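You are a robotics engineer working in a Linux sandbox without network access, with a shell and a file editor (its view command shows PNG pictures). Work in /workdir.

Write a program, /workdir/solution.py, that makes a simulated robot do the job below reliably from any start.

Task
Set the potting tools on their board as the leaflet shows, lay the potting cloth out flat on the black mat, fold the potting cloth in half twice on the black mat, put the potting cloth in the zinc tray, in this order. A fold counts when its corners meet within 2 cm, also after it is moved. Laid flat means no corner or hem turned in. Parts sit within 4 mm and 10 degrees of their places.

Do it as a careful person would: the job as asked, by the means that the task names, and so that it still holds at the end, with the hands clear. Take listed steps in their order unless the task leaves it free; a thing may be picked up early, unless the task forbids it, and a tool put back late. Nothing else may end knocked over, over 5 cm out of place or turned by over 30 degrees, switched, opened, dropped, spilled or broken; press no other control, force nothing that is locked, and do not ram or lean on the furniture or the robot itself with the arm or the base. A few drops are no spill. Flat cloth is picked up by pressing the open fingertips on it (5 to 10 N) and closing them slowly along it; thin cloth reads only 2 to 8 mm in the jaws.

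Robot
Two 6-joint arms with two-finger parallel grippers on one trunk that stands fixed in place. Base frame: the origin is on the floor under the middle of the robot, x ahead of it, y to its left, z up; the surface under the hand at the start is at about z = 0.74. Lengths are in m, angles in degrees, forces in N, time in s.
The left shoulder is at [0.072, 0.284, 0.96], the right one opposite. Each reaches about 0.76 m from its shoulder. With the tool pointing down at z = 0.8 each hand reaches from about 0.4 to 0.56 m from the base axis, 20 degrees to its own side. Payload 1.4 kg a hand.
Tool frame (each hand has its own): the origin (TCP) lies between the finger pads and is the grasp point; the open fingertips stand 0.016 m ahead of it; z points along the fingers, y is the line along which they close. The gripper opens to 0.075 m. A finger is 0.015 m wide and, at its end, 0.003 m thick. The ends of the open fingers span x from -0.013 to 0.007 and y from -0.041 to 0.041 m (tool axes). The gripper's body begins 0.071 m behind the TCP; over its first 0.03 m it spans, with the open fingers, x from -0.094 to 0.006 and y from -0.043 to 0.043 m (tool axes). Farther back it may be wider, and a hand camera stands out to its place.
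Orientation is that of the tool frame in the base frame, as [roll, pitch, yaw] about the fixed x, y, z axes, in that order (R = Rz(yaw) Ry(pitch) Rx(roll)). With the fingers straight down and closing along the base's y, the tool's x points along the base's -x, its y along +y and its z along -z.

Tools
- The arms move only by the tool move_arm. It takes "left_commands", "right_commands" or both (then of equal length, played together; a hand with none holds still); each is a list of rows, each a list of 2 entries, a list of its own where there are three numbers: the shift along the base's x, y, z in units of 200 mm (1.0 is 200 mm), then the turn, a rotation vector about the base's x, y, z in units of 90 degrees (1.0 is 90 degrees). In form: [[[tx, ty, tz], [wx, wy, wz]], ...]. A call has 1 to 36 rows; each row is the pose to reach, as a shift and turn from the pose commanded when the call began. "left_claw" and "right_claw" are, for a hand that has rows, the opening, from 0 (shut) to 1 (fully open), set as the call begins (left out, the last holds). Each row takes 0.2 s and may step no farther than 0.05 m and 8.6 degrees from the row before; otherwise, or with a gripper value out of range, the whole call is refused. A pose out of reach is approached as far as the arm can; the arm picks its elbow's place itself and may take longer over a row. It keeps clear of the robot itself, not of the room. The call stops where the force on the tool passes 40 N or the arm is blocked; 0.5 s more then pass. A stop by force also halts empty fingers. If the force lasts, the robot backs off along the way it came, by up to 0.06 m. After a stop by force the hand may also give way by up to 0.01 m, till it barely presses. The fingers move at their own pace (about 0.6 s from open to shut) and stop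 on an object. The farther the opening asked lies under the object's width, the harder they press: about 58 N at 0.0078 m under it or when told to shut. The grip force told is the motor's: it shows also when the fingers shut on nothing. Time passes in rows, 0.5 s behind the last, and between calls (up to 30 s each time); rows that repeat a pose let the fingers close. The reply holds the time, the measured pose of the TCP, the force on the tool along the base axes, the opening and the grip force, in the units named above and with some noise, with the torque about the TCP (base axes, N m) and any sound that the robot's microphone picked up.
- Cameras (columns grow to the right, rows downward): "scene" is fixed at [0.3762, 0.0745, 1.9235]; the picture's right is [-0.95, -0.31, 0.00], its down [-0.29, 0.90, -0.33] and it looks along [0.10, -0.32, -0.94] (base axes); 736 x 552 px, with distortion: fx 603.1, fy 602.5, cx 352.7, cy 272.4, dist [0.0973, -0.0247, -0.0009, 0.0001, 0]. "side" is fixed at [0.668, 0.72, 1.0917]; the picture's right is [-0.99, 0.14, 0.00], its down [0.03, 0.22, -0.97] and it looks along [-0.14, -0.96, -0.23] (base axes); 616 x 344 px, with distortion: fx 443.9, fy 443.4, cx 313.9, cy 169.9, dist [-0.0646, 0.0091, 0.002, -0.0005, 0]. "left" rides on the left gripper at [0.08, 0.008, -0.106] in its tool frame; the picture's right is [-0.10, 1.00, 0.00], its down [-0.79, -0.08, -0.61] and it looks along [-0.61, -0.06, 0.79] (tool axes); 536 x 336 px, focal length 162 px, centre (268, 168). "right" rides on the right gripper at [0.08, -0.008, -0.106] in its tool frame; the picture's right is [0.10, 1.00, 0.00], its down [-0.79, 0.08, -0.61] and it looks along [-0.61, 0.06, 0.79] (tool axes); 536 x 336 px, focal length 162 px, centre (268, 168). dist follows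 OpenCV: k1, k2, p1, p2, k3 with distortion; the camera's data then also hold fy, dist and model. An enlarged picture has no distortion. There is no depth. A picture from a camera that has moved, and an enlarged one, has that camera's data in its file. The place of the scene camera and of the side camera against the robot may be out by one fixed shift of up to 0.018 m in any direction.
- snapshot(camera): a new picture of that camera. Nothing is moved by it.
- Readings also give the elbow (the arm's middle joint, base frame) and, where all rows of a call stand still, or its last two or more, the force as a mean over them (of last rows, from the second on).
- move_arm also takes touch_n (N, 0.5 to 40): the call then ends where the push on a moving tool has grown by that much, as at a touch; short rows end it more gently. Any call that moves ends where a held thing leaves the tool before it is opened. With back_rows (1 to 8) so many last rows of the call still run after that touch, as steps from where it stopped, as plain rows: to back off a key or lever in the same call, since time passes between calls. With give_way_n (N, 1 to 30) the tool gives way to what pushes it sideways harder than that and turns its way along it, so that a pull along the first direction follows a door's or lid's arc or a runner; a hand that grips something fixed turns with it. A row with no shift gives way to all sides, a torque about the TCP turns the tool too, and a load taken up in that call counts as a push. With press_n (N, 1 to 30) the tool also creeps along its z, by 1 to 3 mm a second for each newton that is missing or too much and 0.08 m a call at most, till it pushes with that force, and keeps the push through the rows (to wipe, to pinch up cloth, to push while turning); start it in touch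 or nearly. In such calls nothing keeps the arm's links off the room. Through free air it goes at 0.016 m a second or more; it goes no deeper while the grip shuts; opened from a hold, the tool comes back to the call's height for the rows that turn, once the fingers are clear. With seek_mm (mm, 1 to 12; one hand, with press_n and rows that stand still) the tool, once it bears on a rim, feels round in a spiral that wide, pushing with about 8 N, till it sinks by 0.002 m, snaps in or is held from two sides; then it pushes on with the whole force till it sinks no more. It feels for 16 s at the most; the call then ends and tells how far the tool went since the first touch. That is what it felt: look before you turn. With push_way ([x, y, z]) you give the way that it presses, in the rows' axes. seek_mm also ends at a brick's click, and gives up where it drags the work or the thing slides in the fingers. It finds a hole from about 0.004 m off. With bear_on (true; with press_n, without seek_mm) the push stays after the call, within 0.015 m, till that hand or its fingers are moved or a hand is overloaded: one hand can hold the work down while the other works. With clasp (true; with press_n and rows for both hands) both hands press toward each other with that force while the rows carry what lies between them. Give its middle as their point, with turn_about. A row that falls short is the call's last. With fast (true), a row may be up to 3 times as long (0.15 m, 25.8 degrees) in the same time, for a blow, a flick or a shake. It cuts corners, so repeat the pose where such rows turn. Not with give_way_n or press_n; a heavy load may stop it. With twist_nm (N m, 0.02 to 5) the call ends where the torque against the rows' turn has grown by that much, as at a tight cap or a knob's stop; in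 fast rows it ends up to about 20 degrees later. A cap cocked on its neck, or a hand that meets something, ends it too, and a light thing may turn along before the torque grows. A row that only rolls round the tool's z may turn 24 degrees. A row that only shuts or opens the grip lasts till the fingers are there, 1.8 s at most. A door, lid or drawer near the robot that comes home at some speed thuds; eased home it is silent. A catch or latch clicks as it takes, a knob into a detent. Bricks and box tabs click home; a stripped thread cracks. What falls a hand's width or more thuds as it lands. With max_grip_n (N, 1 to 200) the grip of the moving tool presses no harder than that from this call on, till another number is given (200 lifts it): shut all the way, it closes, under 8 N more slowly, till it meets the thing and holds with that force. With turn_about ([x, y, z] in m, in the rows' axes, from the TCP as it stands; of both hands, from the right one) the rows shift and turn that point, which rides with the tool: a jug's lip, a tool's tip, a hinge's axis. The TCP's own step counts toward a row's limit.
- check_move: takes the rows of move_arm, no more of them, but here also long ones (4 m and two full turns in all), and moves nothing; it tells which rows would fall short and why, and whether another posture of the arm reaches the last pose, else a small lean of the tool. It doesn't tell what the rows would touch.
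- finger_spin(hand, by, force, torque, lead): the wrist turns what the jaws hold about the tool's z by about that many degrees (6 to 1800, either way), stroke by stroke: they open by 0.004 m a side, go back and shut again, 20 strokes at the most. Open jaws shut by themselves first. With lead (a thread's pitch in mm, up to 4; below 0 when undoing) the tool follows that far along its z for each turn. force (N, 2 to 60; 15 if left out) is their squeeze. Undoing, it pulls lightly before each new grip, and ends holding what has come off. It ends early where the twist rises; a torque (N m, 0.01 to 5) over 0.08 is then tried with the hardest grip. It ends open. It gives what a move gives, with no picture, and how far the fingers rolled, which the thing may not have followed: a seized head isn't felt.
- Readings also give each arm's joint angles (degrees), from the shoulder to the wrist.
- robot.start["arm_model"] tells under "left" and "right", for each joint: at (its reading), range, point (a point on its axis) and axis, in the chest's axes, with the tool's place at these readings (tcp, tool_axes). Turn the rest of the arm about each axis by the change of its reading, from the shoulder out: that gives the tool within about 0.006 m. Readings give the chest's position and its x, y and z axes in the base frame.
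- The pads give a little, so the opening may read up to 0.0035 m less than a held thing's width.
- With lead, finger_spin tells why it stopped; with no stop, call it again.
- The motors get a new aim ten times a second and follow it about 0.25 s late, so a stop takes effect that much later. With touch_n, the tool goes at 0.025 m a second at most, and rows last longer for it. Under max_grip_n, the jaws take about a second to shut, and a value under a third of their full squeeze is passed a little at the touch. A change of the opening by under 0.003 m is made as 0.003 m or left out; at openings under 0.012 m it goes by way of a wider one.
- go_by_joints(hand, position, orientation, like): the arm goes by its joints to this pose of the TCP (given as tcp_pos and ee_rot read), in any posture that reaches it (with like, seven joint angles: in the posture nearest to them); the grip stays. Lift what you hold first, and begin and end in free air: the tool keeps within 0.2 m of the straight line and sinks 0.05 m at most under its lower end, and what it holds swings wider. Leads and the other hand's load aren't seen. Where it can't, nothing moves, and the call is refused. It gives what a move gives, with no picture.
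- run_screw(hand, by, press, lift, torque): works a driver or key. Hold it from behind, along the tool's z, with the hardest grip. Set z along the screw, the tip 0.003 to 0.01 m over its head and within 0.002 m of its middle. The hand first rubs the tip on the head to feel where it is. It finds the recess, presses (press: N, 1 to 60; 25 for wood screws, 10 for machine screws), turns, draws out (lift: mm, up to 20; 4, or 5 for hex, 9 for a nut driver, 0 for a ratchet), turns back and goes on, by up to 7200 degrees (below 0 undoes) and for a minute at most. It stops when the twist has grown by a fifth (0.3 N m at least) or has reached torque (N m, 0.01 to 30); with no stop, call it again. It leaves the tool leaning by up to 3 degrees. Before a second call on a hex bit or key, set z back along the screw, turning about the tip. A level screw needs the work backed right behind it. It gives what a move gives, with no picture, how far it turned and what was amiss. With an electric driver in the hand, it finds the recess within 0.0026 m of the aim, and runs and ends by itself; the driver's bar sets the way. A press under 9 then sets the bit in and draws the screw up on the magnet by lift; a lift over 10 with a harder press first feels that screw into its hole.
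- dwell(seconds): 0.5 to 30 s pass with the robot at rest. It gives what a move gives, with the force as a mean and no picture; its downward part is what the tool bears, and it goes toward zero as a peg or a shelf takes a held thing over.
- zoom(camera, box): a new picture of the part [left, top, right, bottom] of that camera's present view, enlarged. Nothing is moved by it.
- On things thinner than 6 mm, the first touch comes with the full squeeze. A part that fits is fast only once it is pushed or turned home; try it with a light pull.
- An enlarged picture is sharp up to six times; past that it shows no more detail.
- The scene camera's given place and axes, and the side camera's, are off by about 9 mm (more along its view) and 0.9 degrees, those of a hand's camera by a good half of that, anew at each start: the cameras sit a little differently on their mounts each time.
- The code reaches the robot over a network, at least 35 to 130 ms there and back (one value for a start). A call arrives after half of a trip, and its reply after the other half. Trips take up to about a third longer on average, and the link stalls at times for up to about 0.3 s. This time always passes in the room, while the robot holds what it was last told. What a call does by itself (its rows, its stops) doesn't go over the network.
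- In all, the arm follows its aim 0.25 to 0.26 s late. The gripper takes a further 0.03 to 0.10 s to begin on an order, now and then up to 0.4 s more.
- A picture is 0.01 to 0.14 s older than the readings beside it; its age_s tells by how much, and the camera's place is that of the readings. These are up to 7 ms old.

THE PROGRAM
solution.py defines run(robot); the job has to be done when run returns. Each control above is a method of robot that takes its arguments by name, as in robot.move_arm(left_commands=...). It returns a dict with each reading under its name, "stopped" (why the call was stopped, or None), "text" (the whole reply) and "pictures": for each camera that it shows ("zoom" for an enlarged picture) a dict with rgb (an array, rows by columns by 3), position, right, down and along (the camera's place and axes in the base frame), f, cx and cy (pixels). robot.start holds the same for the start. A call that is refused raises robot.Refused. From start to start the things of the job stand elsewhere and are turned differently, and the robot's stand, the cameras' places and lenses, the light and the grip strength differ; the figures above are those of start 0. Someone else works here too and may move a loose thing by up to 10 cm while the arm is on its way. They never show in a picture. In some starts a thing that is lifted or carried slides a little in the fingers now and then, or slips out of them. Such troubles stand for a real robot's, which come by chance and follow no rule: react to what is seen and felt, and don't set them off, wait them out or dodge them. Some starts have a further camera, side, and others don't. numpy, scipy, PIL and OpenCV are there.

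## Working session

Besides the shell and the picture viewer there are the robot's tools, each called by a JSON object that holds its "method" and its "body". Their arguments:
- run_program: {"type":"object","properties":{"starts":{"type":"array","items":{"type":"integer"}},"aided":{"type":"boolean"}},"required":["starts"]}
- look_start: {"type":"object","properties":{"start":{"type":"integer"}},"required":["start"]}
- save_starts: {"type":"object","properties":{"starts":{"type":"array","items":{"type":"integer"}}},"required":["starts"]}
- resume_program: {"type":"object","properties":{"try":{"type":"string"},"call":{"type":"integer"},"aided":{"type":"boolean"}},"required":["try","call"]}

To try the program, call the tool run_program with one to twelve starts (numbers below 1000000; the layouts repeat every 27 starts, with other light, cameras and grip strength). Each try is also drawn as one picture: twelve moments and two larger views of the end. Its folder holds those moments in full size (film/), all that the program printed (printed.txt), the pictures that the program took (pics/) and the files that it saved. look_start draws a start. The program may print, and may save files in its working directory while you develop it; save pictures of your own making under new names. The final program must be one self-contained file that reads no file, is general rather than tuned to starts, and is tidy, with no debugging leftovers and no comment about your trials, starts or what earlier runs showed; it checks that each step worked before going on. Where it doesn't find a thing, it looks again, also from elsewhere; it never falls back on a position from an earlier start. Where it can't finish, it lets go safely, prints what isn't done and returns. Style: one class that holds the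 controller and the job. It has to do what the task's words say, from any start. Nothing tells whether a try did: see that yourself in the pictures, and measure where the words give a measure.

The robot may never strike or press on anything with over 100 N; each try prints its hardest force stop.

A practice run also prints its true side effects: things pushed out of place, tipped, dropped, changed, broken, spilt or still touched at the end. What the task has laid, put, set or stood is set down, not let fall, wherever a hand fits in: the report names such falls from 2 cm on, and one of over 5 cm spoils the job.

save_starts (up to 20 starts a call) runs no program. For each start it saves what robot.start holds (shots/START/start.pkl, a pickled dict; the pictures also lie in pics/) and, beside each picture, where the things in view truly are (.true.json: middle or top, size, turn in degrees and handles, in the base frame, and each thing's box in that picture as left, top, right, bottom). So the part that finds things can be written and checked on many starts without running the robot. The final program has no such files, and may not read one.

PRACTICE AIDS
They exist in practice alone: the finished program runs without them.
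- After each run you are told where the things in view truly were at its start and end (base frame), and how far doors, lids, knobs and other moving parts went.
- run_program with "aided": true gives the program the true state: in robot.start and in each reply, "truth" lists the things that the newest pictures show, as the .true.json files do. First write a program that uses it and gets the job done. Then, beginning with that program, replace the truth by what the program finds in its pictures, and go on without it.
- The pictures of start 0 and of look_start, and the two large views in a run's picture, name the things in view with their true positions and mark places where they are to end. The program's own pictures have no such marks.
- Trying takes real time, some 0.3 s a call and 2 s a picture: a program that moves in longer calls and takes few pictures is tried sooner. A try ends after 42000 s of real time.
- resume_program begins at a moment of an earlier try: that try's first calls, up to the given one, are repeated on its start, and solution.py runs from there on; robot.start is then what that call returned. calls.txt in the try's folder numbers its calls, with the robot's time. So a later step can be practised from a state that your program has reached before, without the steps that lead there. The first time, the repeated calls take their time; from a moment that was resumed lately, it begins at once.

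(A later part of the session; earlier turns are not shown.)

```bash
cd /workdir && cat exp/clib.py exp/plib.py | cut -c1-260; for s in 62; do echo "#### $s"; tac runs/087_start$s/dev.txt | sed '/^=====/q' | tac | cut -c1-210; done
```

```text
def draw_view(v,truth=None):
    im=np.ascontiguousarray(v.rgb[::-1]);H=im.shape[0]
    def px(p): q=(np.asarray(p)[:2]-v.origin)/PLAN_STEP;return int(q[0]),int(H-1-q[1])
    for c in v.corners:
        col=(0,255,0) if c.own>.5 else (255,128,0) if c.own>.1 else (0,128,255)
        for s in c.sides: cv2.line(im,px(c.tip),px(c.tip+.02*s),col,1)
    if truth is not None:
        for k,p in enumerate(truth): cv2.putText(im,str(k),px(p),0,.5,(0,255,255))
    for p in getattr(v,'marks',[]): cv2.circle(im,px(p),3,(255,0,255),-1)
    return im[60:-60,60:-60]
def true_corners(j): return np.array(j.robot.truth['potting cloth']['own_corners'])
def top(j,label=''):
    if not hasattr(j,'backdrop'): j.backdrop=None
    v=j.look_at_cloth();t=j.robot.truth['potting cloth'];C=true_corners(j)
    frame(draw_view(v,C),'%s %.2f %.2f'%(label,t['lies_open'],v.share))
    log(label,'corners',np.round(C*1e3).astype(int).tolist(),t['lies_open'],t['top_z'],'t %.0f'%j.reading['clock'],'n',j.robot.n)
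    return v,C
def side(j,label='',name='side',box=None):
    frame(j.picture(name,box).rgb,label)
    log(label,'corners',np.round(true_corners(j)*1e3).astype(int).tolist(),'tips',j.tip('left'),j.tip('right'),j.gap('left'),j.gap('right'))
def side_zoom(j,label,p,half=.08):
    c=camera_of(j.robot.snapshot(camera='side')['pictures']['side']);side(j,label,'side',box_round(c,box_corners(p,half),0))
def hem_pinch(j,h,tip,u,n,gap=.035,inset=.006,end=.009):
    for k in range(3):
        p=tip+u*(gap/2+end)+n*(inset+.003*k)
        T,c=j.pinch_pose(h,p,heading(u),gap,.1);ok=j.pinch(h,T,gap)
        log(h,'pinch cost %.1f'%c,'lean',round(np.degrees(np.arccos(-T[2,2]))),ok,j.gap(h),(j.pressed-apply(T,FINGERTIP))*1e3,(j.shut-apply(T,FINGERTIP))*1e3,(j.tip(h)-j.shut)*1e3)
        frame(j.picture(h,[188,90,348,190]).rgb,'lift')
        if ok: return True
        j.work_jaws([h],gap)
def dev_hang(j):
    j.robot.snapshot(camera='left');log('   hang',np.round(true_corners(j)*1e3).astype(int).tolist(),j.tip('left'),j.tip('right'))
def dev_end(j): pass
def tray_things(j):
    T=j.robot.truth;d={}
    for n,t in T.items():
        if 'size' in t and any(k in n for k in ('bottle','blower','tub','spool')): d[n]=[solid(pose(p=t['centre']),(0,0,t['size'][2]/2),t['size'][0]/2)]
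        elif 'mini' in n: d[n]=[solid(flat_pose(*t['centre'],math.radians(t['yaw'])),np.array(t['size'])/2)]
    return d
def keep_view(j,v,k):
    pickle.dump(dict(origin=v.origin,tones=v.tones.astype(np.float16),unk=v.unk,rgb=v.rgb,truth=j.robot.truth['potting cloth']),open('v_%s.pkl'%k,'wb'))
def times(j): log('real',{k:round(v) for k,v in j.robot.real.items()},'cpu %.0f'%time.process_time())
def near_view(j,p,label,half=.07):
    v=j.look_at_cloth('scene',np.asarray(p)[:2],half);frame(cv2.resize(v.rgb[::-1],None,fx=2,fy=2),label);return v
def nearest_hand(j,p,along,gap):
    o={h:j.pinch_pose(h,p[:2],along,gap) for h in HANDS};h=min(o,key=lambda h:o[h][1]+norm(p[:2]-SHOULDER[h][:2]));return h,o[h][0],o[h][1]
def misfit(j):
    C=true_corners(j);d={(a,b):round(norm(C[a]-C[b])*1e3) for a,b in itertools.combinations(range(4),2)};return {k:v for k,v in d.items() if v<90}
def sidepic(j,label,p,half=.2):
    if 'side' in j.gains:
        c=camera_of(j.robot.snapshot(camera='side')['pictures']['side']);frame(cv2.resize(j.picture('side',box_round(c,box_corners(p,half),0)).rgb,None,fx=.8,fy=.8),label)
def crease_fold(j,pts,along,L,ends,way,gap=.035,drag=.04,swing=0):
    axes={}
    for h,p in pts.items():
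        T,c=j.pinch_pose(h,p,along,gap,.05);log(h,'cost',c);j.travel(h,shifted(T,.06*UP),gap,still=0)
        ok=j.pinch(h,T,gap);axes[h]=T[:3,:3]
        if not ok: return
    j.carry({h:[np.r_[p,MAT_Z+L+.035]] for h,p in pts.items()},free=False)
    mid=np.r_[np.mean(list(pts.values()),0),MAT_Z+L/2];sidepic(j,'hang',mid);dev_hang(j)
    R=turn([0,0,swing])
    log('lay',j.carry({h:j.lay_route(ends[h],way,L,drag) for h in pts},{h:[R@axes[h]]*5 for h in pts},free=False));sidepic(j,'laid',mid);dev_hang(j)
    j.let_go(list(pts),gap);j.park();v,C=top(j,'fold');log(misfit(j));sidepic(j,'free',mid)
    return v,C
import traceback
VIEWS=[]
def tcloth(j): return j.robot.truth.get('potting cloth') if hasattr(j.robot,'truth') else None
def keepv(j,v,tag,**more):
    k='%03d_%s'%(len(VIEWS),tag);VIEWS.append(k)
    pickle.dump(dict(origin=v.origin,tones=v.tones.astype(np.float16),unk=np.packbits(v.unk),rgb=cv2.imencode('.png',v.rgb)[1],truth=tcloth(j),mat=j.mat,tmat=getattr(j.robot,'truth',{}).get('black mat'),scene=j.scene_pose,**more),open('v_%s.pkl'%k,'wb'));retur
def tshort(j):
    t=tcloth(j)
    if not t: return ''
    C=np.array(t['own_corners']);return 'open %.2f tshort %s z %s'%(t['lies_open'],np.round(376-np.linalg.norm(C-np.roll(C,1,0),axis=1)*1e3).astype(int).tolist(),np.round(C[:,2]*1e3-742).astype(int).tolist())
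def dev_smooth(j,v,s,astray):
    log('SMOOTH',keepv(j,v,'smooth'),'share %.3f flaw %.0f astray %.0f'%(v.share,s.flaw*1e3,astray*1e3),*[np.round(x*1e3).astype(int).tolist() for x in (s.missing,s.notches,s.short,s.slack[:2])],tshort(j),'t %.0f'%j.reading['clock'])
def dev_round(j,v,g):
    log('ROUND',keepv(j,v,'round',marks=[x.point for x in (g or {}).values()]),'share %.2f'%v.share,g and {h:'%.1f'%x.hem for h,x in g.items()},tshort(j),'t %.0f n %d'%(j.reading['clock'],j.robot.n))
def dev_near(j,near,view,point): keepv(j,near,'near',point=point)
def dev_hang(j): pass
def dev_laid(j):
    j.robot.snapshot(camera='left');log('   laid',pairs(j))
def pairs(j):
    t=tcloth(j)
    if not t: return ''
    C=np.array(t['own_corners']);return {'%d%d'%(a,b):np.round((C[b]-C[a])*1e3).astype(int).tolist() for a,b in itertools.combinations(range(4),2) if norm(C[a]-C[b])<.12}
def dev_place(j,p): j.flat_truth=true_corners(j).copy();log('   fold: grip %d mid %s way %d %s'%(np.degrees(heading(p.grip.u)),p.middle,np.degrees(heading(p.way)),np.round(p.parts,1)),'tilt',[round(np.degrees(np.arcsin(abs(p.plans[h][-1][2,1])))) for h in HAND
def dev_ridge(j,view,place,shifts):
    ref=keepv(j,view,'ref');C0=np.array(j.flat_truth);g=place.grip
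    for h in HANDS:
        p=g.middle+SIDE[h]*g.reach*g.u;v=j.look_at_cloth(h,p,.2)
        if v: keepv(j,v,'lift',hand=h,T=j.where(h),ref=ref,point=p,way=place.way,shift=shifts[h],u=g.u)
    log('   hems moved',np.round((true_corners(j)-C0)[:,:2]@place.way*1e3))
def folded_view(j,tag,near=None):
    j.park();j.track_furniture(j.picture('scene'));v=j.look_at_cloth('scene',near);w=j.look_at_cloth('scene',v.middle,.24 if v.share>.35 else .16)
    log('FOLD',keepv(j,w,tag),'share %.3f'%w.share,pairs(j),'top',(tcloth(j) or {}).get('top_z'),'t %.0f n %d'%(j.reading['clock'],j.robot.n));return w
def offset(j): return j.mat[:2,3]-np.array(j.robot.truth['black mat']['top'][:2]) if 'black mat' in j.robot.truth else np.zeros(2)
def tpose(j,n):
    t=j.robot.truth.get(n);return t and (np.round(np.array(t['centre'][:2])*1e3).tolist(),t['yaw'])
def guarded(f,*a):
    try: return f(*a)
    except Exception: log('CRASH',traceback.format_exc()[-900:])
def dev_strip(j,v,s,flaw,here,best): log('STRIP',keepv(j,v,'strip'),'share %.3f flaw %.0f'%(v.share,flaw*1e3),*[np.round(x*1e3).astype(int).tolist() for x in (s.sides,s.ragged,s.skew)],'facing %d here %.1f/%.1f best %.1f/%.1f swing %d by %s'%(np.degrees(headin
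def dev_tray(j,v,m): log('TRAYED',keepv(j,v,'tray'),'share %.3f margin %.0f'%(v.share,m*1e3),pairs(j),'t %.0f n %d'%(j.reading['clock'],j.robot.n))
def dev_packet(j,v,P,swing): log('PACKET',keepv(j,v,'packet'),'share %.3f'%v.share,np.round(P.sides*1e3).astype(int).tolist(),'swing %d'%np.degrees(swing),pairs(j))
def tray_name(j): return 'zinc tray' if 'zinc tray' in j.robot.truth else 'kit tray'
def dev_stage(j,name,arg=None):
    j.stage=(name,arg)
    if name=='items':
        log('ITEMS',[dev_seat(j,it)[5:] for it in KIT],'intr %.3f %.3f'%(j.intrusion(j.board,BOARD_HALF),j.intrusion(j.tray,TRAY_HALF)),j.strayed('board'),j.strayed('tray'))
    if name in('fold1','fold2'):
        v=folded_view(j,name);sidepic(j,name,np.r_[v.middle,MAT_Z],.13)
    checkpoint(j,name);times(j)
def dev_done(j):
    j.picture('scene');log('END',[dev_seat(j,it)[5:] for it in KIT],j.strayed('board'),j.strayed('tray'),pairs(j));times(j)
def dev_pinch(j,h,T):
    if tcloth(j): log('   corner dist',np.round(np.linalg.norm(true_corners(j)[:,:2]+offset(j)-apply(T,FINGERTIP)[:2],axis=1)*1e3).astype(int).tolist())
def dev_fetched(j,g):
    v=j.look_at_cloth()
    if v: log('   fetched',keepv(j,v,'round',marks=[x.point for x in g.values()]))
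def restore_from(robot,f):
    d=pickle.load(open(f,'rb'));j=PottingJob.__new__(PottingJob);vars(j).update(d);j.robot=Counted(robot);j.reading=robot.start;j.aim_lost=dict.fromkeys(HANDS,True);j.parking=getattr(j,'parking',dict.fromkeys(HANDS,PARKED));j.first_seen={};j.heap=[];j.spreads=
def landing_pics(j,label):
    ims=[]
    for h in HANDS:
        c=j.zoom_on(h,j.tip(h)+np.array([[x,y,z] for x in(-.05,.05) for y in(-.05,.05) for z in(-.03,.01)]));ims.append(cv2.resize(c.rgb,(round(220*c.rgb.shape[1]/c.rgb.shape[0]),220),interpolation=cv2.INTER_AREA))
    m=(j.tip('left')+j.tip('right'))/2
    for name in('scene','side'):
        if name in j.gains:
            c=camera_of(j.robot.snapshot(camera=name)['pictures'][name]) if name=='side' else j.scene
            r=j.picture(name,box_round(c,np.vstack([box_corners(j.tip(h),.04) for h in HANDS]),0)).rgb;s=min(220/r.shape[0],330/r.shape[1]);r=cv2.resize(r,None,fx=s,fy=s,interpolation=cv2.INTER_AREA)
            ims.append(np.pad(r,((0,220-r.shape[0]),(0,0),(0,0))))
    im=np.hstack(ims)[:,:1300];frame(np.pad(im,((0,0),(0,1300-im.shape[1]),(0,0))),label)
def landing_log(j,label,way):
    j.robot.snapshot(camera='left');C=true_corners(j);o=[]
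    for h in HANDS:
        p=j.tip(h);d=C+np.r_[offset(j),0]-p;k=np.linalg.norm(d,axis=1).argmin();o.append('tip x %.0f z %.0f corner ahead %.0f z %.0f'%(p[:2]@way*1e3,(p[2]-MAT_Z)*1e3,d[k,:2]@way*1e3,C[k,2]*1e3-742))
    log('   ',label,' | '.join(o))
def dev_place(j,p):
    if not tcloth(j): return log('   fold: grip %d mid %s way %d %s'%(np.degrees(heading(p.grip.u)),p.middle,np.degrees(heading(p.way)),np.round(p.parts,1)))
    C=j.flat_truth=true_corners(j).copy();trail=[i for i in range(4) if (C[i,:2]-C[:,:2].mean(0))@p.way<0];lead=[i for i in range(4) if i not in trail]
    if p.grip.inner:
        tops=getattr(j,'tops',None)
        if tops: j.order=sorted(trail,key=lambda i:i not in tops)+sorted(lead,key=lambda i:i in tops)
        else: j.order=sorted(trail,key=lambda i:-C[i,2]);j.order+=sorted(lead,key=lambda i:(i-j.order[0])%2)
        j.axes2=np.array([p.way,SIDE[list(p.grip.inner)[0]]*p.grip.u])
    else: j.tops=trail;j.order=None
    log('   fold: grip %d mid %s way %d %s'%(np.degrees(heading(p.grip.u)),p.middle,np.degrees(heading(p.way)),np.round(p.parts,1)),'tilt',*[[int(np.degrees(math.atan2(-T[:2,2]@p.way,-T[2,2]))) for T in p.plans[h][-7::3]] for h in HANDS],'open',p.grip.inner an
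def pairs(j):
    t=tcloth(j)
    if not t: return ''
    C=np.array(t['own_corners']);D=np.linalg.norm(C[:,None]-C,axis=2)
    if D.max()<.12 and getattr(j,'order',None):
        R=(C[j.order,:2]-C[j.order[2],:2])@j.axes2.T
        return 'LAYERS s %s out %s z %s MAX %.0f ADJ %.0f'%(*[np.round(x*1e3).astype(int).tolist() for x in (R[:,0],R[:,1],C[j.order,2]-.742)],D.max()*1e3,max(D[i,i-1] for i in range(4))*1e3)
    return {'%d%d'%(a,b):np.round((C[b]-C[a])*1e3).astype(int).tolist() for a,b in itertools.combinations(range(4),2) if D[a,b]<.12}
def dev_ridge(j,view,place,shifts):
    if tcloth(j): j.robot.snapshot(camera='left');log('   hems moved',np.round((true_corners(j)-j.flat_truth)[j.order or slice(4),:2]@place.way*1e3),[j.gap(h) for h in HANDS])
def dev_rises(j,c,r):
    C=true_corners(j) if tcloth(j) else None
    log('   rises',np.round(r*1e3),C is not None and [round(C[np.linalg.norm(C[:,:2]+offset(j)-p,axis=1).argmin(),2]*1e3-742) for p in c],np.round(c[:,0],2))
def dev_scoop(j,h):
    c=j.zoom_on(h,j.tip(h)+np.array([[x,y,z] for x in(-.05,.05) for y in(-.05,.05) for z in(-.01,.02)]));Image.fromarray(c.rgb).save('scoop_%d.png'%j.robot.n);log('    ',pairs(j))
#### 62
===== red spade True TRUE [ 1.1 -2.8 -0.8] -0 tilt 0
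   board share 0.97 [-0.1  0. ]
   stay purple dibber 0.56 [ 0. -2. -0.] -1 err [-1 -3  0] -0 tilt 0
   drag tray right [ 71. -97.   0.] cost 1.0
   rim 0.0027 [0.3 0.3 1.1]
   haul right [0. 0. 8.] miss 8.7 [-0.1 -0.1 -1.1  0.   0.8  0. ] [-4.9, -3.2, -1.0]
   haul right [ 71. -97.   0.] miss 2.9 [ 0.  -0.  -1.1 -0.7  1.5 -0.2] [-4.6, -1.8, -2.8]
   board share 0.97 [-0. -0.]
   tray moved [ 65. -95.]
ITEMS ['[-0.4 -1.2  1.2] -0 tilt 0', '[ 2.1 -0.9  1.2] -5 tilt 0', '[ 2.5 -0.5  0.2] -1 tilt 0', '[ 1.1 -1.2  0.7] -10 tilt 0', '[1.2 0.2 0.2] -0 tilt 0', '[ 2.9 -0.1  0.2] -0 tilt 0', '[ 2.2 -0.6 -0.8] -0 tilt
CHECKPOINT items call 531 clock 803.0
real {'go_by_joints': 2, 'move_arm': 539, 'snapshot': 33, 'zoom': 34, 'dwell': 1} cpu 42
   board share 0.96 [0.1 0. ]
   pair score 1.14 worth 0.7 0.8 hold -0.0 len 0.141 dir 28 cost 0.9 fetch [0, 0]
ROUND 000_round share 0.19 {'left': '0.6', 'right': '0.3'} open 0.19 tshort [291, 258, 206, 162] z [1, 1, 1, 28] t 803 n 533
   moved left scene [ 1. -2.] hem 0.4 worth 0.5 cost 0.3
   corner dist [189, 82, 130, 109]
   pinch left lean 16 0.0024 [[-2, -2, 7], [-2, -1, 4], [-10, 0, 4]]
   moved right scene [-1. -1.] hem 0.4 worth 0.9 cost 0.7
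   corner dist [54, 68, 237, 63]
   pinch right lean 28 0.0026 [[1, 2, 8], [-1, 1, 5], [3, 3, 5]]
   stretch 0.152 -> 0.212 0.186 0.0024 0.0026
   flip -0.027 -1
   lay way 156 cost 0.30 16.2 drag 0.07 len 0.39 [array([0.278, 0.386]), array([0.208, 0.231])]
   board share 0.97 [-0. -0.]
   pair score 2.72 worth 1.0 2.0 hold 0.3 len 0.181 dir 164 cost 0.4 fetch [0, 0]
ROUND 001_round share 0.43 {'left': '1.0', 'right': '1.0'} open 0.47 tshort [245, 105, 257, 73] z [1, 1, 10, 20] t 874 n 570
   moved left scene [2. 0.] hem 1.0 worth 1.0 cost 0.1
   corner dist [31, 244, 234, 135]
   pinch left lean 12 0.002 [[-2, -1, 4], [-3, -1, 3], [-5, -4, 3]]
   moved right scene [-16.  -5.] hem 1.0 worth 1.9 cost 0.3
   corner dist [171, 51, 109, 269]
   pinch right lean 20 0.002 [[1, 0, 5], [1, 0, 3], [1, 1, 3]]
   stretch 0.170 -> 0.200 0.175 0.0019 0.002
   flip -0.086 -1
   lay way 156 cost 0.29 15.2 drag 0.07 len 0.39 [array([0.276, 0.381]), array([0.21 , 0.236])]
   board share 0.96 [-0.1  0. ]
   pair score 4.20 worth 1.3 1.9 hold 1.5 len 0.321 dir 140 cost 1.5 fetch [0, 0]
ROUND 002_round share 0.55 {'left': '1.0', 'right': '1.0'} open 0.56 tshort [207, 116, 5, 200] z [2, 1, 5, 1] t 943 n 605
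   moved left scene [ 1. -1.] hem 1.0 worth 1.3 cost 0.2
   corner dist [99, 173, 368, 210]
   pinch left lean 16 0.0026 [[-1, 1, 5], [0, 0, 3], [-5, 0, 4]]
   moved right scene [-2.  1.] hem 1.0 worth 1.9 cost 1.3
   corner dist [303, 322, 51, 133]
   pinch right lean 40 0.0027 [[1, 2, 6], [1, 1, 3], [2, 4, 3]]
   stretch 0.305 -> 0.395 0.369 0.0026 0.0026
   flip -0.013 1
   lay way -54 cost 0.23 8.5 drag 0.0 len 0.32 [array([0.667, 0.191]), array([ 0.38 , -0.014])]
   board share 0.95 [0.1 0. ]
   pair score 4.06 worth 2.0 2.0 hold 0.3 len 0.223 dir 25 cost 1.2 fetch [0, 0]
ROUND 003_round share 0.48 {'right': '1.0', 'left': '1.0'} open 0.49 tshort [102, 220, 65, 104] z [1, 2, 20, 3] t 1013 n 642
   moved right scene [ 1. -3.] hem 1.0 worth 2.0 cost 0.8
   corner dist [290, 135, 206, 69]
   pinch right lean 36 0.0022 [[1, 2, 7], [0, 3, 4], [1, 3, 5]]
   moved left scene [1. 0.] hem 1.0 worth 2.0 cost 0.3
   corner dist [67, 88, 388, 217]
   pinch left lean 24 0.0026 [[-4, 1, 2], [-5, 1, 0], [-4, 1, 0]]
   stretch 0.204 -> 0.324 0.288 0.0027 0.002
   flip -0.079 -1
   lay way 136 cost 0.25 10.8 drag 0.07 len 0.35 [array([0.399, 0.476]), array([0.212, 0.285])]
   board share 0.95 [ 0.  -0.1]
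SMOOTH 004_smooth share 0.871 flaw 64 astray 137 [4, 3, 21, 18] [1, 8, 12, 25] [0, 17, 16, 64] [22, 47] open 0.88 tshort [47, 6, 2, 71] z [1, 3, 1, 1] t 1095
   stroke left [  57. -100.    0.] 0 [[-1, 0, 2], [45, -83, 3], [57, -99, 2]]
   board share 0.97 [ 0. -0.]
SMOOTH 005_smooth share 0.962 flaw 16 astray 81 [4, 0, 4, 15] [0, 1, 9, 16] [6, 7, 13, 9] [4, 21] open 0.98 tshort [25, 8, 4, 7] z [1, 3, 1, 1] t 1122
   stroke left [-44.  60.   0.] 0 [[-2, -2, 0], [-35, 50, 2], [-42, 59, 2]]
   board share 0.97 [-0.  0.]
SMOOTH 006_smooth share 0.956 flaw 25 astray 47 [4, 2, 4, 20] [1, 2, 18, 18] [6, 0, 2, 25] [-1, 25] open 0.97 tshort [9, 3, 8, 26] z [1, 3, 1, 1] t 1144
   stroke left [ 66. -39.   0.] 0 [[1, -1, 1], [65, -29, 1]]
   board share 0.95 [0.  0.1]
SMOOTH 007_smooth share 0.985 flaw 9 astray 46 [4, 2, 0, 4] [0, 1, 1, 1] [3, 1, 7, 9] [2, 12] open 1.00 tshort [9, 1, 2, 12] z [-1, 1, 1, 1] t 1174
   stroke left [-56. -10.   0.] 0 [[-3, -2, 4], [-56, -16, 4]]
   board share 0.97 [-0.  -0.1]
SMOOTH 008_smooth share 0.993 flaw 24 astray 26 [24, 3, 3, 4] [20, 1, 2, 20] [2, 3, -1, -5] [0, 0] open 1.00 tshort [3, 2, 5, 4] z [1, 3, 1, 1] t 1195
   iron left 0 52.8
   [short] 746 r as the arm can: row 2 (row 2: the arm can't take that pose from this posture; short by 0.0 m and 0.0 degrees) right_tcp_pos: [0.0163, -0.5394, 0.9962] right_ee_rot: [-179.9, 9.7, 79.7] right_ft
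   stroke left [ 26. -47.   0.] 0 [[-3, 1, 3], [17, -30, 3], [28, -49, 3]]
   board share 0.97 [-0.  0.]
SMOOTH 009_smooth share 0.989 flaw 9 astray 46 [9, 3, 2, 4] [3, 1, 2, 8] [7, 0, 2, 0] [6, 1] open 1.00 tshort [5, 5, 0, 6] z [1, 3, -1, 1] t 1222
   iron left 0 2.7
   [short] 757 ached as far as the arm can: row 6 (row 6: the arm would meet the robot's body; short by 0.004 m and 0.0 degrees) right_tcp_pos: [0.0163, -0.5393, 0.9962] right_ee_rot: [-179.9, 9.7, 79.7] right_
   [short] 759 ached as far as the arm can: row 1 (row 1: the arm would meet the robot's body; short by 0.011 m and 1.0 degrees) right_tcp_pos: [0.0163, -0.5393, 0.9962] right_ee_rot: [-179.9, 9.7, 79.7] right_
   [short] 761 ached as far as the arm can: row 1 (row 1: the arm would meet the robot's body; short by 0.01 m and 1.0 degrees) right_tcp_pos: [0.0163, -0.5393, 0.9962] right_ee_rot: [-179.9, 9.7, 79.7] right_f
   [short] 763 ached as far as the arm can: row 1 (row 1: the arm would meet the robot's body; short by 0.009 m and 1.0 degrees) right_tcp_pos: [0.0163, -0.5393, 0.9962] right_ee_rot: [-179.9, 9.7, 79.7] right_
   board share 0.97 [ 0. -0.]
SMOOTH 010_smooth share 0.984 flaw 33 astray 51 [33, 3, 2, 4] [26, 0, 2, 31] [6, 1, -1, -4] [0, 1] open 1.00 tshort [2, 2, 2, 4] z [1, 3, -1, 1] t 1250
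   iron left 0 53.2
   stroke left [33. 74.  0.] 0 [[0, -1, 1], [27, 62, 1], [34, 73, 1]]
   board share 0.97 [-0. -0.]
SMOOTH 011_smooth share 0.984 flaw 21 astray 34 [3, 2, 4, 21] [0, 1, 17, 17] [3, -1, -1, 7] [-2, 8] open 0.99 tshort [2, 1, 4, 8] z [1, 3, 1, 1] t 1275
   iron left 3 52.6
   stroke left [ 51. -28.   0.] 0 [[1, 0, 2], [52, -18, 0]]
   board share 0.97 [0.  0.1]
SMOOTH 012_smooth share 0.998 flaw 4 astray 44 [4, 1, 0, 3] [0, 1, 1, 1] [1, 1, 1, 2] [1, 4] open 1.00 tshort [1, 1, 1, 5] z [0, 1, 1, 1] t 1306
   pair score 7.40 worth 1.9 1.9 hold 3.6 len 0.345 dir 43 cost 1.0 fetch [0, 0]
ROUND 013_round share 1.00 {'left': '1.0', 'right': '1.0'} open 1.00 tshort [1, 1, 1, 5] z [0, 1, 1, 1] t 1306 n 803
   moved left scene [-0.  1.] hem 1.0 worth 1.9 cost 0.9
   corner dist [315, 62, 366, 477]
   pinch left lean 40 0.0024 [[0, 0, 2], [2, -1, -2], [4, -1, -2]]
   moved right scene [7. 9.] hem 1.0 worth 2.0 cost 0.1
   corner dist [472, 337, 64, 310]
   pinch right lean 12 0.0022 [[0, -1, 3], [-1, -2, 1], [0, 1, 2]]
   stretch 0.326 -> 0.386 0.355 0.0024 0.0022
   flip 0.132 1
   lay way -44 cost 0.17 3.9 drag 0.0 len 0.32 [array([0.663, 0.236]), array([ 0.428, -0.005])]
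   board share 0.97 [ 0.  -0.1]
SMOOTH 014_smooth share 0.678 flaw 130 astray 145 [3, 12, 3, 1] [4, 4, 8, 4] [105, 2, 130, 16] [75, 91] open 0.69 tshort [15, 114, 17, 103] z [13, 7, 2, 1] t 1377
   stroke left [-90. 101.   0.] 0 [[-1, 0, 1], [-74, 96, 2], [-84, 101, 2]]
   board share 0.96 [0. 0.]
SMOOTH 015_smooth share 0.984 flaw 6 astray 22 [4, 2, 4, 1] [4, 6, 3, 5] [5, 3, -4, 3] [6, -1] open 0.99 tshort [1, 7, 12, 11] z [1, 14, 1, 1] t 1400
   stroke left [-34.   4.   0.] 0 [[-1, 0, 8], [-27, 5, 7], [-34, 5, 7]]
   board share 0.96 [-0.  0.]
SMOOTH 016_smooth share 0.985 flaw 33 astray 18 [4, 3, 5, 33] [4, 5, 27, 29] [-2, -1, -9, 1] [2, -10] open 1.00 tshort [1, 7, 8, 7] z [2, 14, 1, 2] t 1425
   stroke left [  8. -45.   0.] 0 [[0, -2, 3], [5, -28, 3], [11, -47, 3]]
   board share 0.97 [-0. -0.]
SMOOTH 017_smooth share 0.981 flaw 25 astray 27 [25, 3, 5, 4] [21, 5, 4, 20] [4, -5, 3, -3] [-1, 0] open 0.99 tshort [3, 9, 3, 5] z [3, 14, 1, 2] t 1451
   stroke left [ 5. 63.  0.] 0 [[-2, -1, 1], [1, 50, 1], [2, 61, 1]]
   board share 0.97 [0. 0.]
SMOOTH 018_smooth share 0.986 flaw 21 astray 25 [3, 3, 4, 21] [3, 4, 17, 17] [0, -3, -2, 4] [-1, 0] open 1.00 tshort [1, 4, 6, 8] z [1, 13, 1, 2] t 1473
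   stroke left [ 43. -22.   0.] 0 [[-2, -1, 1], [38, -11, 0], [41, -17, 0]]
   board share 0.95 [-0.   0.1]
SMOOTH 019_smooth share 1.000 flaw 5 astray 43 [3, 2, 0, 0] [2, 5, 1, 3] [-5, -4, 0, 3] [2, -6] open 1.00 tshort [1, 2, 1, 6] z [-1, 14, 1, 2] t 1505
   stroke left [-48. -17.   0.] 0 [[-4, 1, 6], [-55, -7, 6]]
   board share 0.97 [-0.1 -0.1]
SMOOTH 020_smooth share 0.990 flaw 40 astray 23 [3, 4, 4, 40] [3, 5, 34, 35] [-7, -5, -6, 0] [-2, -11] open 1.00 tshort [0, 4, 2, 4] z [1, 14, 1, 2] t 1527
   pair score 6.74 worth 1.9 1.9 hold 3.5 len 0.346 dir 43 cost 0.5 fetch [0, 0]
ROUND 021_round share 0.99 {'left': '1.0', 'right': '1.0'} open 1.00 tshort [0, 4, 2, 4] z [1, 14, 1, 2] t 1527 n 926
   OVERTURN
   moved left scene [-0. -1.] hem 1.0 worth 1.9 cost 0.4
   corner dist [326, 47, 366, 487]
   pinch left lean 24 0.0024 [[-2, -1, 2], [-2, -2, -1], [0, -2, 0]]
   moved right scene [3. 9.] hem 1.0 worth 2.0 cost 0.0
   corner dist [471, 340, 67, 309]
   pinch right lean 4 0.0022 [[0, 1, 2], [-1, 1, 1], [0, 0, 1]]
   stretch 0.319 -> 0.379 0.351 0.0024 0.002
   flip -0.133 -1
   lay way 146 cost 0.22 8.8 drag 0.07 len 0.32 [array([0.402, 0.477]), array([0.213, 0.201])]
   board share 0.97 [-0.  0.]
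   pair score 7.57 worth 1.9 1.9 hold 3.6 len 0.347 dir 53 cost 0.1 fetch [0, 0]
ROUND 022_round share 0.82 {'left': '1.0', 'right': '1.0'} open 0.83 tshort [2, 127, 15, 117] z [2, 20, 10, 1] t 1595 n 962
   moved left scene [-1.  0.] hem 1.0 worth 1.9 cost 0.1
   corner dist [54, 196, 404, 365]
   pinch left lean 12 0.0117 [[3, -1, 2], [3, -1, -1], [2, -1, -1]]
   moved left scene [  3. -49.] hem 0.0 worth -1.7 cost 2.7
   moved left left [ 6. -2.] hem 0.4 worth 1.1 cost 0.3
   corner dist [48, 190, 400, 349]
   pinch left lean 12 0.0031 [[-3, 0, 1], [-4, -1, -1], [-3, -2, -1]]
   moved right scene [15. 20.] hem 1.0 worth 2.0 cost 0.1
   corner dist [332, 377, 200, 66]
   [stop] 1002 stopped in row 3 (right hand): the held thing left the tool; the comma
   pinch right lean 8 0.0002 [[-2, -2, 3], [-3, -3, 1], [-4, -1, 1]]
   moved right scene [  6. -10.] hem 1.0 worth 1.3 cost 0.0
   corner dist [331, 377, 192, 61]
   pinch right lean 8 0.0026 [[-2, -2, 4], [-3, -3, 1], [-2, -2, 1]]
   stretch 0.299 -> 0.359 0.329 0.0031 0.0026
   flip 0.099 1
   lay way -44 cost 0.27 4.0 drag 0.0 len 0.33 [array([0.657, 0.205]), array([ 0.439, -0.018])]
   board share 0.96 [ 0.1 -0. ]
   pair score 3.86 worth 1.3 2.0 hold 1.5 len 0.332 dir 66 cost 0.1 fetch [0, 0]
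ROUND 023_round share 0.68 {'left': '1.0', 'right': '1.0'} open 0.67 tshort [2, 141, 57, 157] z [-1, 1, 1, -1] t 1697 n 1028
   moved left scene [-1.  0.] hem 1.0 worth 1.3 cost 0.0
   corner dist [171, 66, 330, 354]
   pinch left lean 8 0.0026 [[3, 0, 5], [0, 0, 0], [-2, 2, 0]]
   moved right scene [-1.  2.] hem 1.0 worth 2.0 cost 0.0
   corner dist [357, 345, 201, 26]
   pinch right lean 0 0.0026 [[-1, -1, 1], [-2, -1, -1], [3, -7, 0]]
   stretch 0.328 -> 0.418 0.395 0.0026 0.0026
   flip 0.01 1
   lay way -34 cost 0.29 5.0 drag 0.0 len 0.31 [array([0.676, 0.298]), array([ 0.461, -0.017])]
   board share 0.97 [-0.1  0.1]
   pair score 7.49 worth 1.9 2.0 hold 3.4 len 0.337 dir 36 cost 0.9 fetch [0, 0]
ROUND 024_round share 0.54 {'left': '1.0', 'right': '1.0'} open 0.53 tshort [69, 208, 11, 198] z [1, -1, 1, 1] t 1766 n 1065
   moved left scene [ 1. -1.] hem 1.0 worth 1.9 cost 0.8
   corner dist [164, 50, 353, 419]
   pinch left lean 36 0.0024 [[3, 0, 0], [1, -1, -3], [2, 0, -2]]
   moved right scene [2. 3.] hem 1.0 worth 2.0 cost 0.2
   corner dist [197, 340, 67, 126]
CRASH self.gap(hand) < 0.009 or attempt == 2):
       ~~~~~~~~~~^^^^^^^^^^^^^^^^
  File "solution.py", line 2490, in pinch
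    if not self.touch_down(poses, gap, PINCH_FORCE, within):
           ~~~~~~~~~~~~~~~^^^^^^^^^^^^^^^^^^^^^^^^^^^^^^^^^
  File "solution.py", line 2472, in touch_down
    self.press(poses, gap, force)
    ~~~~~~~~~~^^^^^^^^^^^^^^^^^^^
  File "solution.py", line 2480, in press
    self.work_jaws(poses, gap, 2, **self.push(poses, force))
    ~~~~~~~~~~~~~~^^^^^^^^^^^^^^^^^^^^^^^^^^^^^^^^^^^^^^^^^^
  File "solution.py", line 2450, in work_jaws
    self.reading = self.robot.move_arm(**call, **options)
                   ~~~~~~~~~~~~~~~~~~~^^^^^^^^^^^^^^^^^^^
  File "solution.py", line 3327, in g
    if r.get('clock',0)>getattr(s,'_cap',[1e9])[0]: s._cap[0]+=60;raise TimeoutError
                                                                  ^^^^^^^^^^^^^^^^^^
TimeoutError

UNDONE None
END ['[-0.4 -1.2  1.2] -0 tilt 0', '[ 2.1 -0.9  1.2] -5 tilt 0', '[ 2.5 -0.5  0.2] -1 tilt 0', '[ 1.1 -1.2  0.7] -10 tilt 0', '[1.2 0.2 0.2] -0 tilt 0', '[ 2.9 -0.1  0.2] -0 tilt 0', '[ 2.2 -0.6 -0.8] -0 tilt 0
real {'go_by_joints': 69, 'move_arm': 1615, 'snapshot': 50, 'zoom': 64, 'dwell': 1, 'move_armP': 338, 'check_move': 18} cpu 75
```

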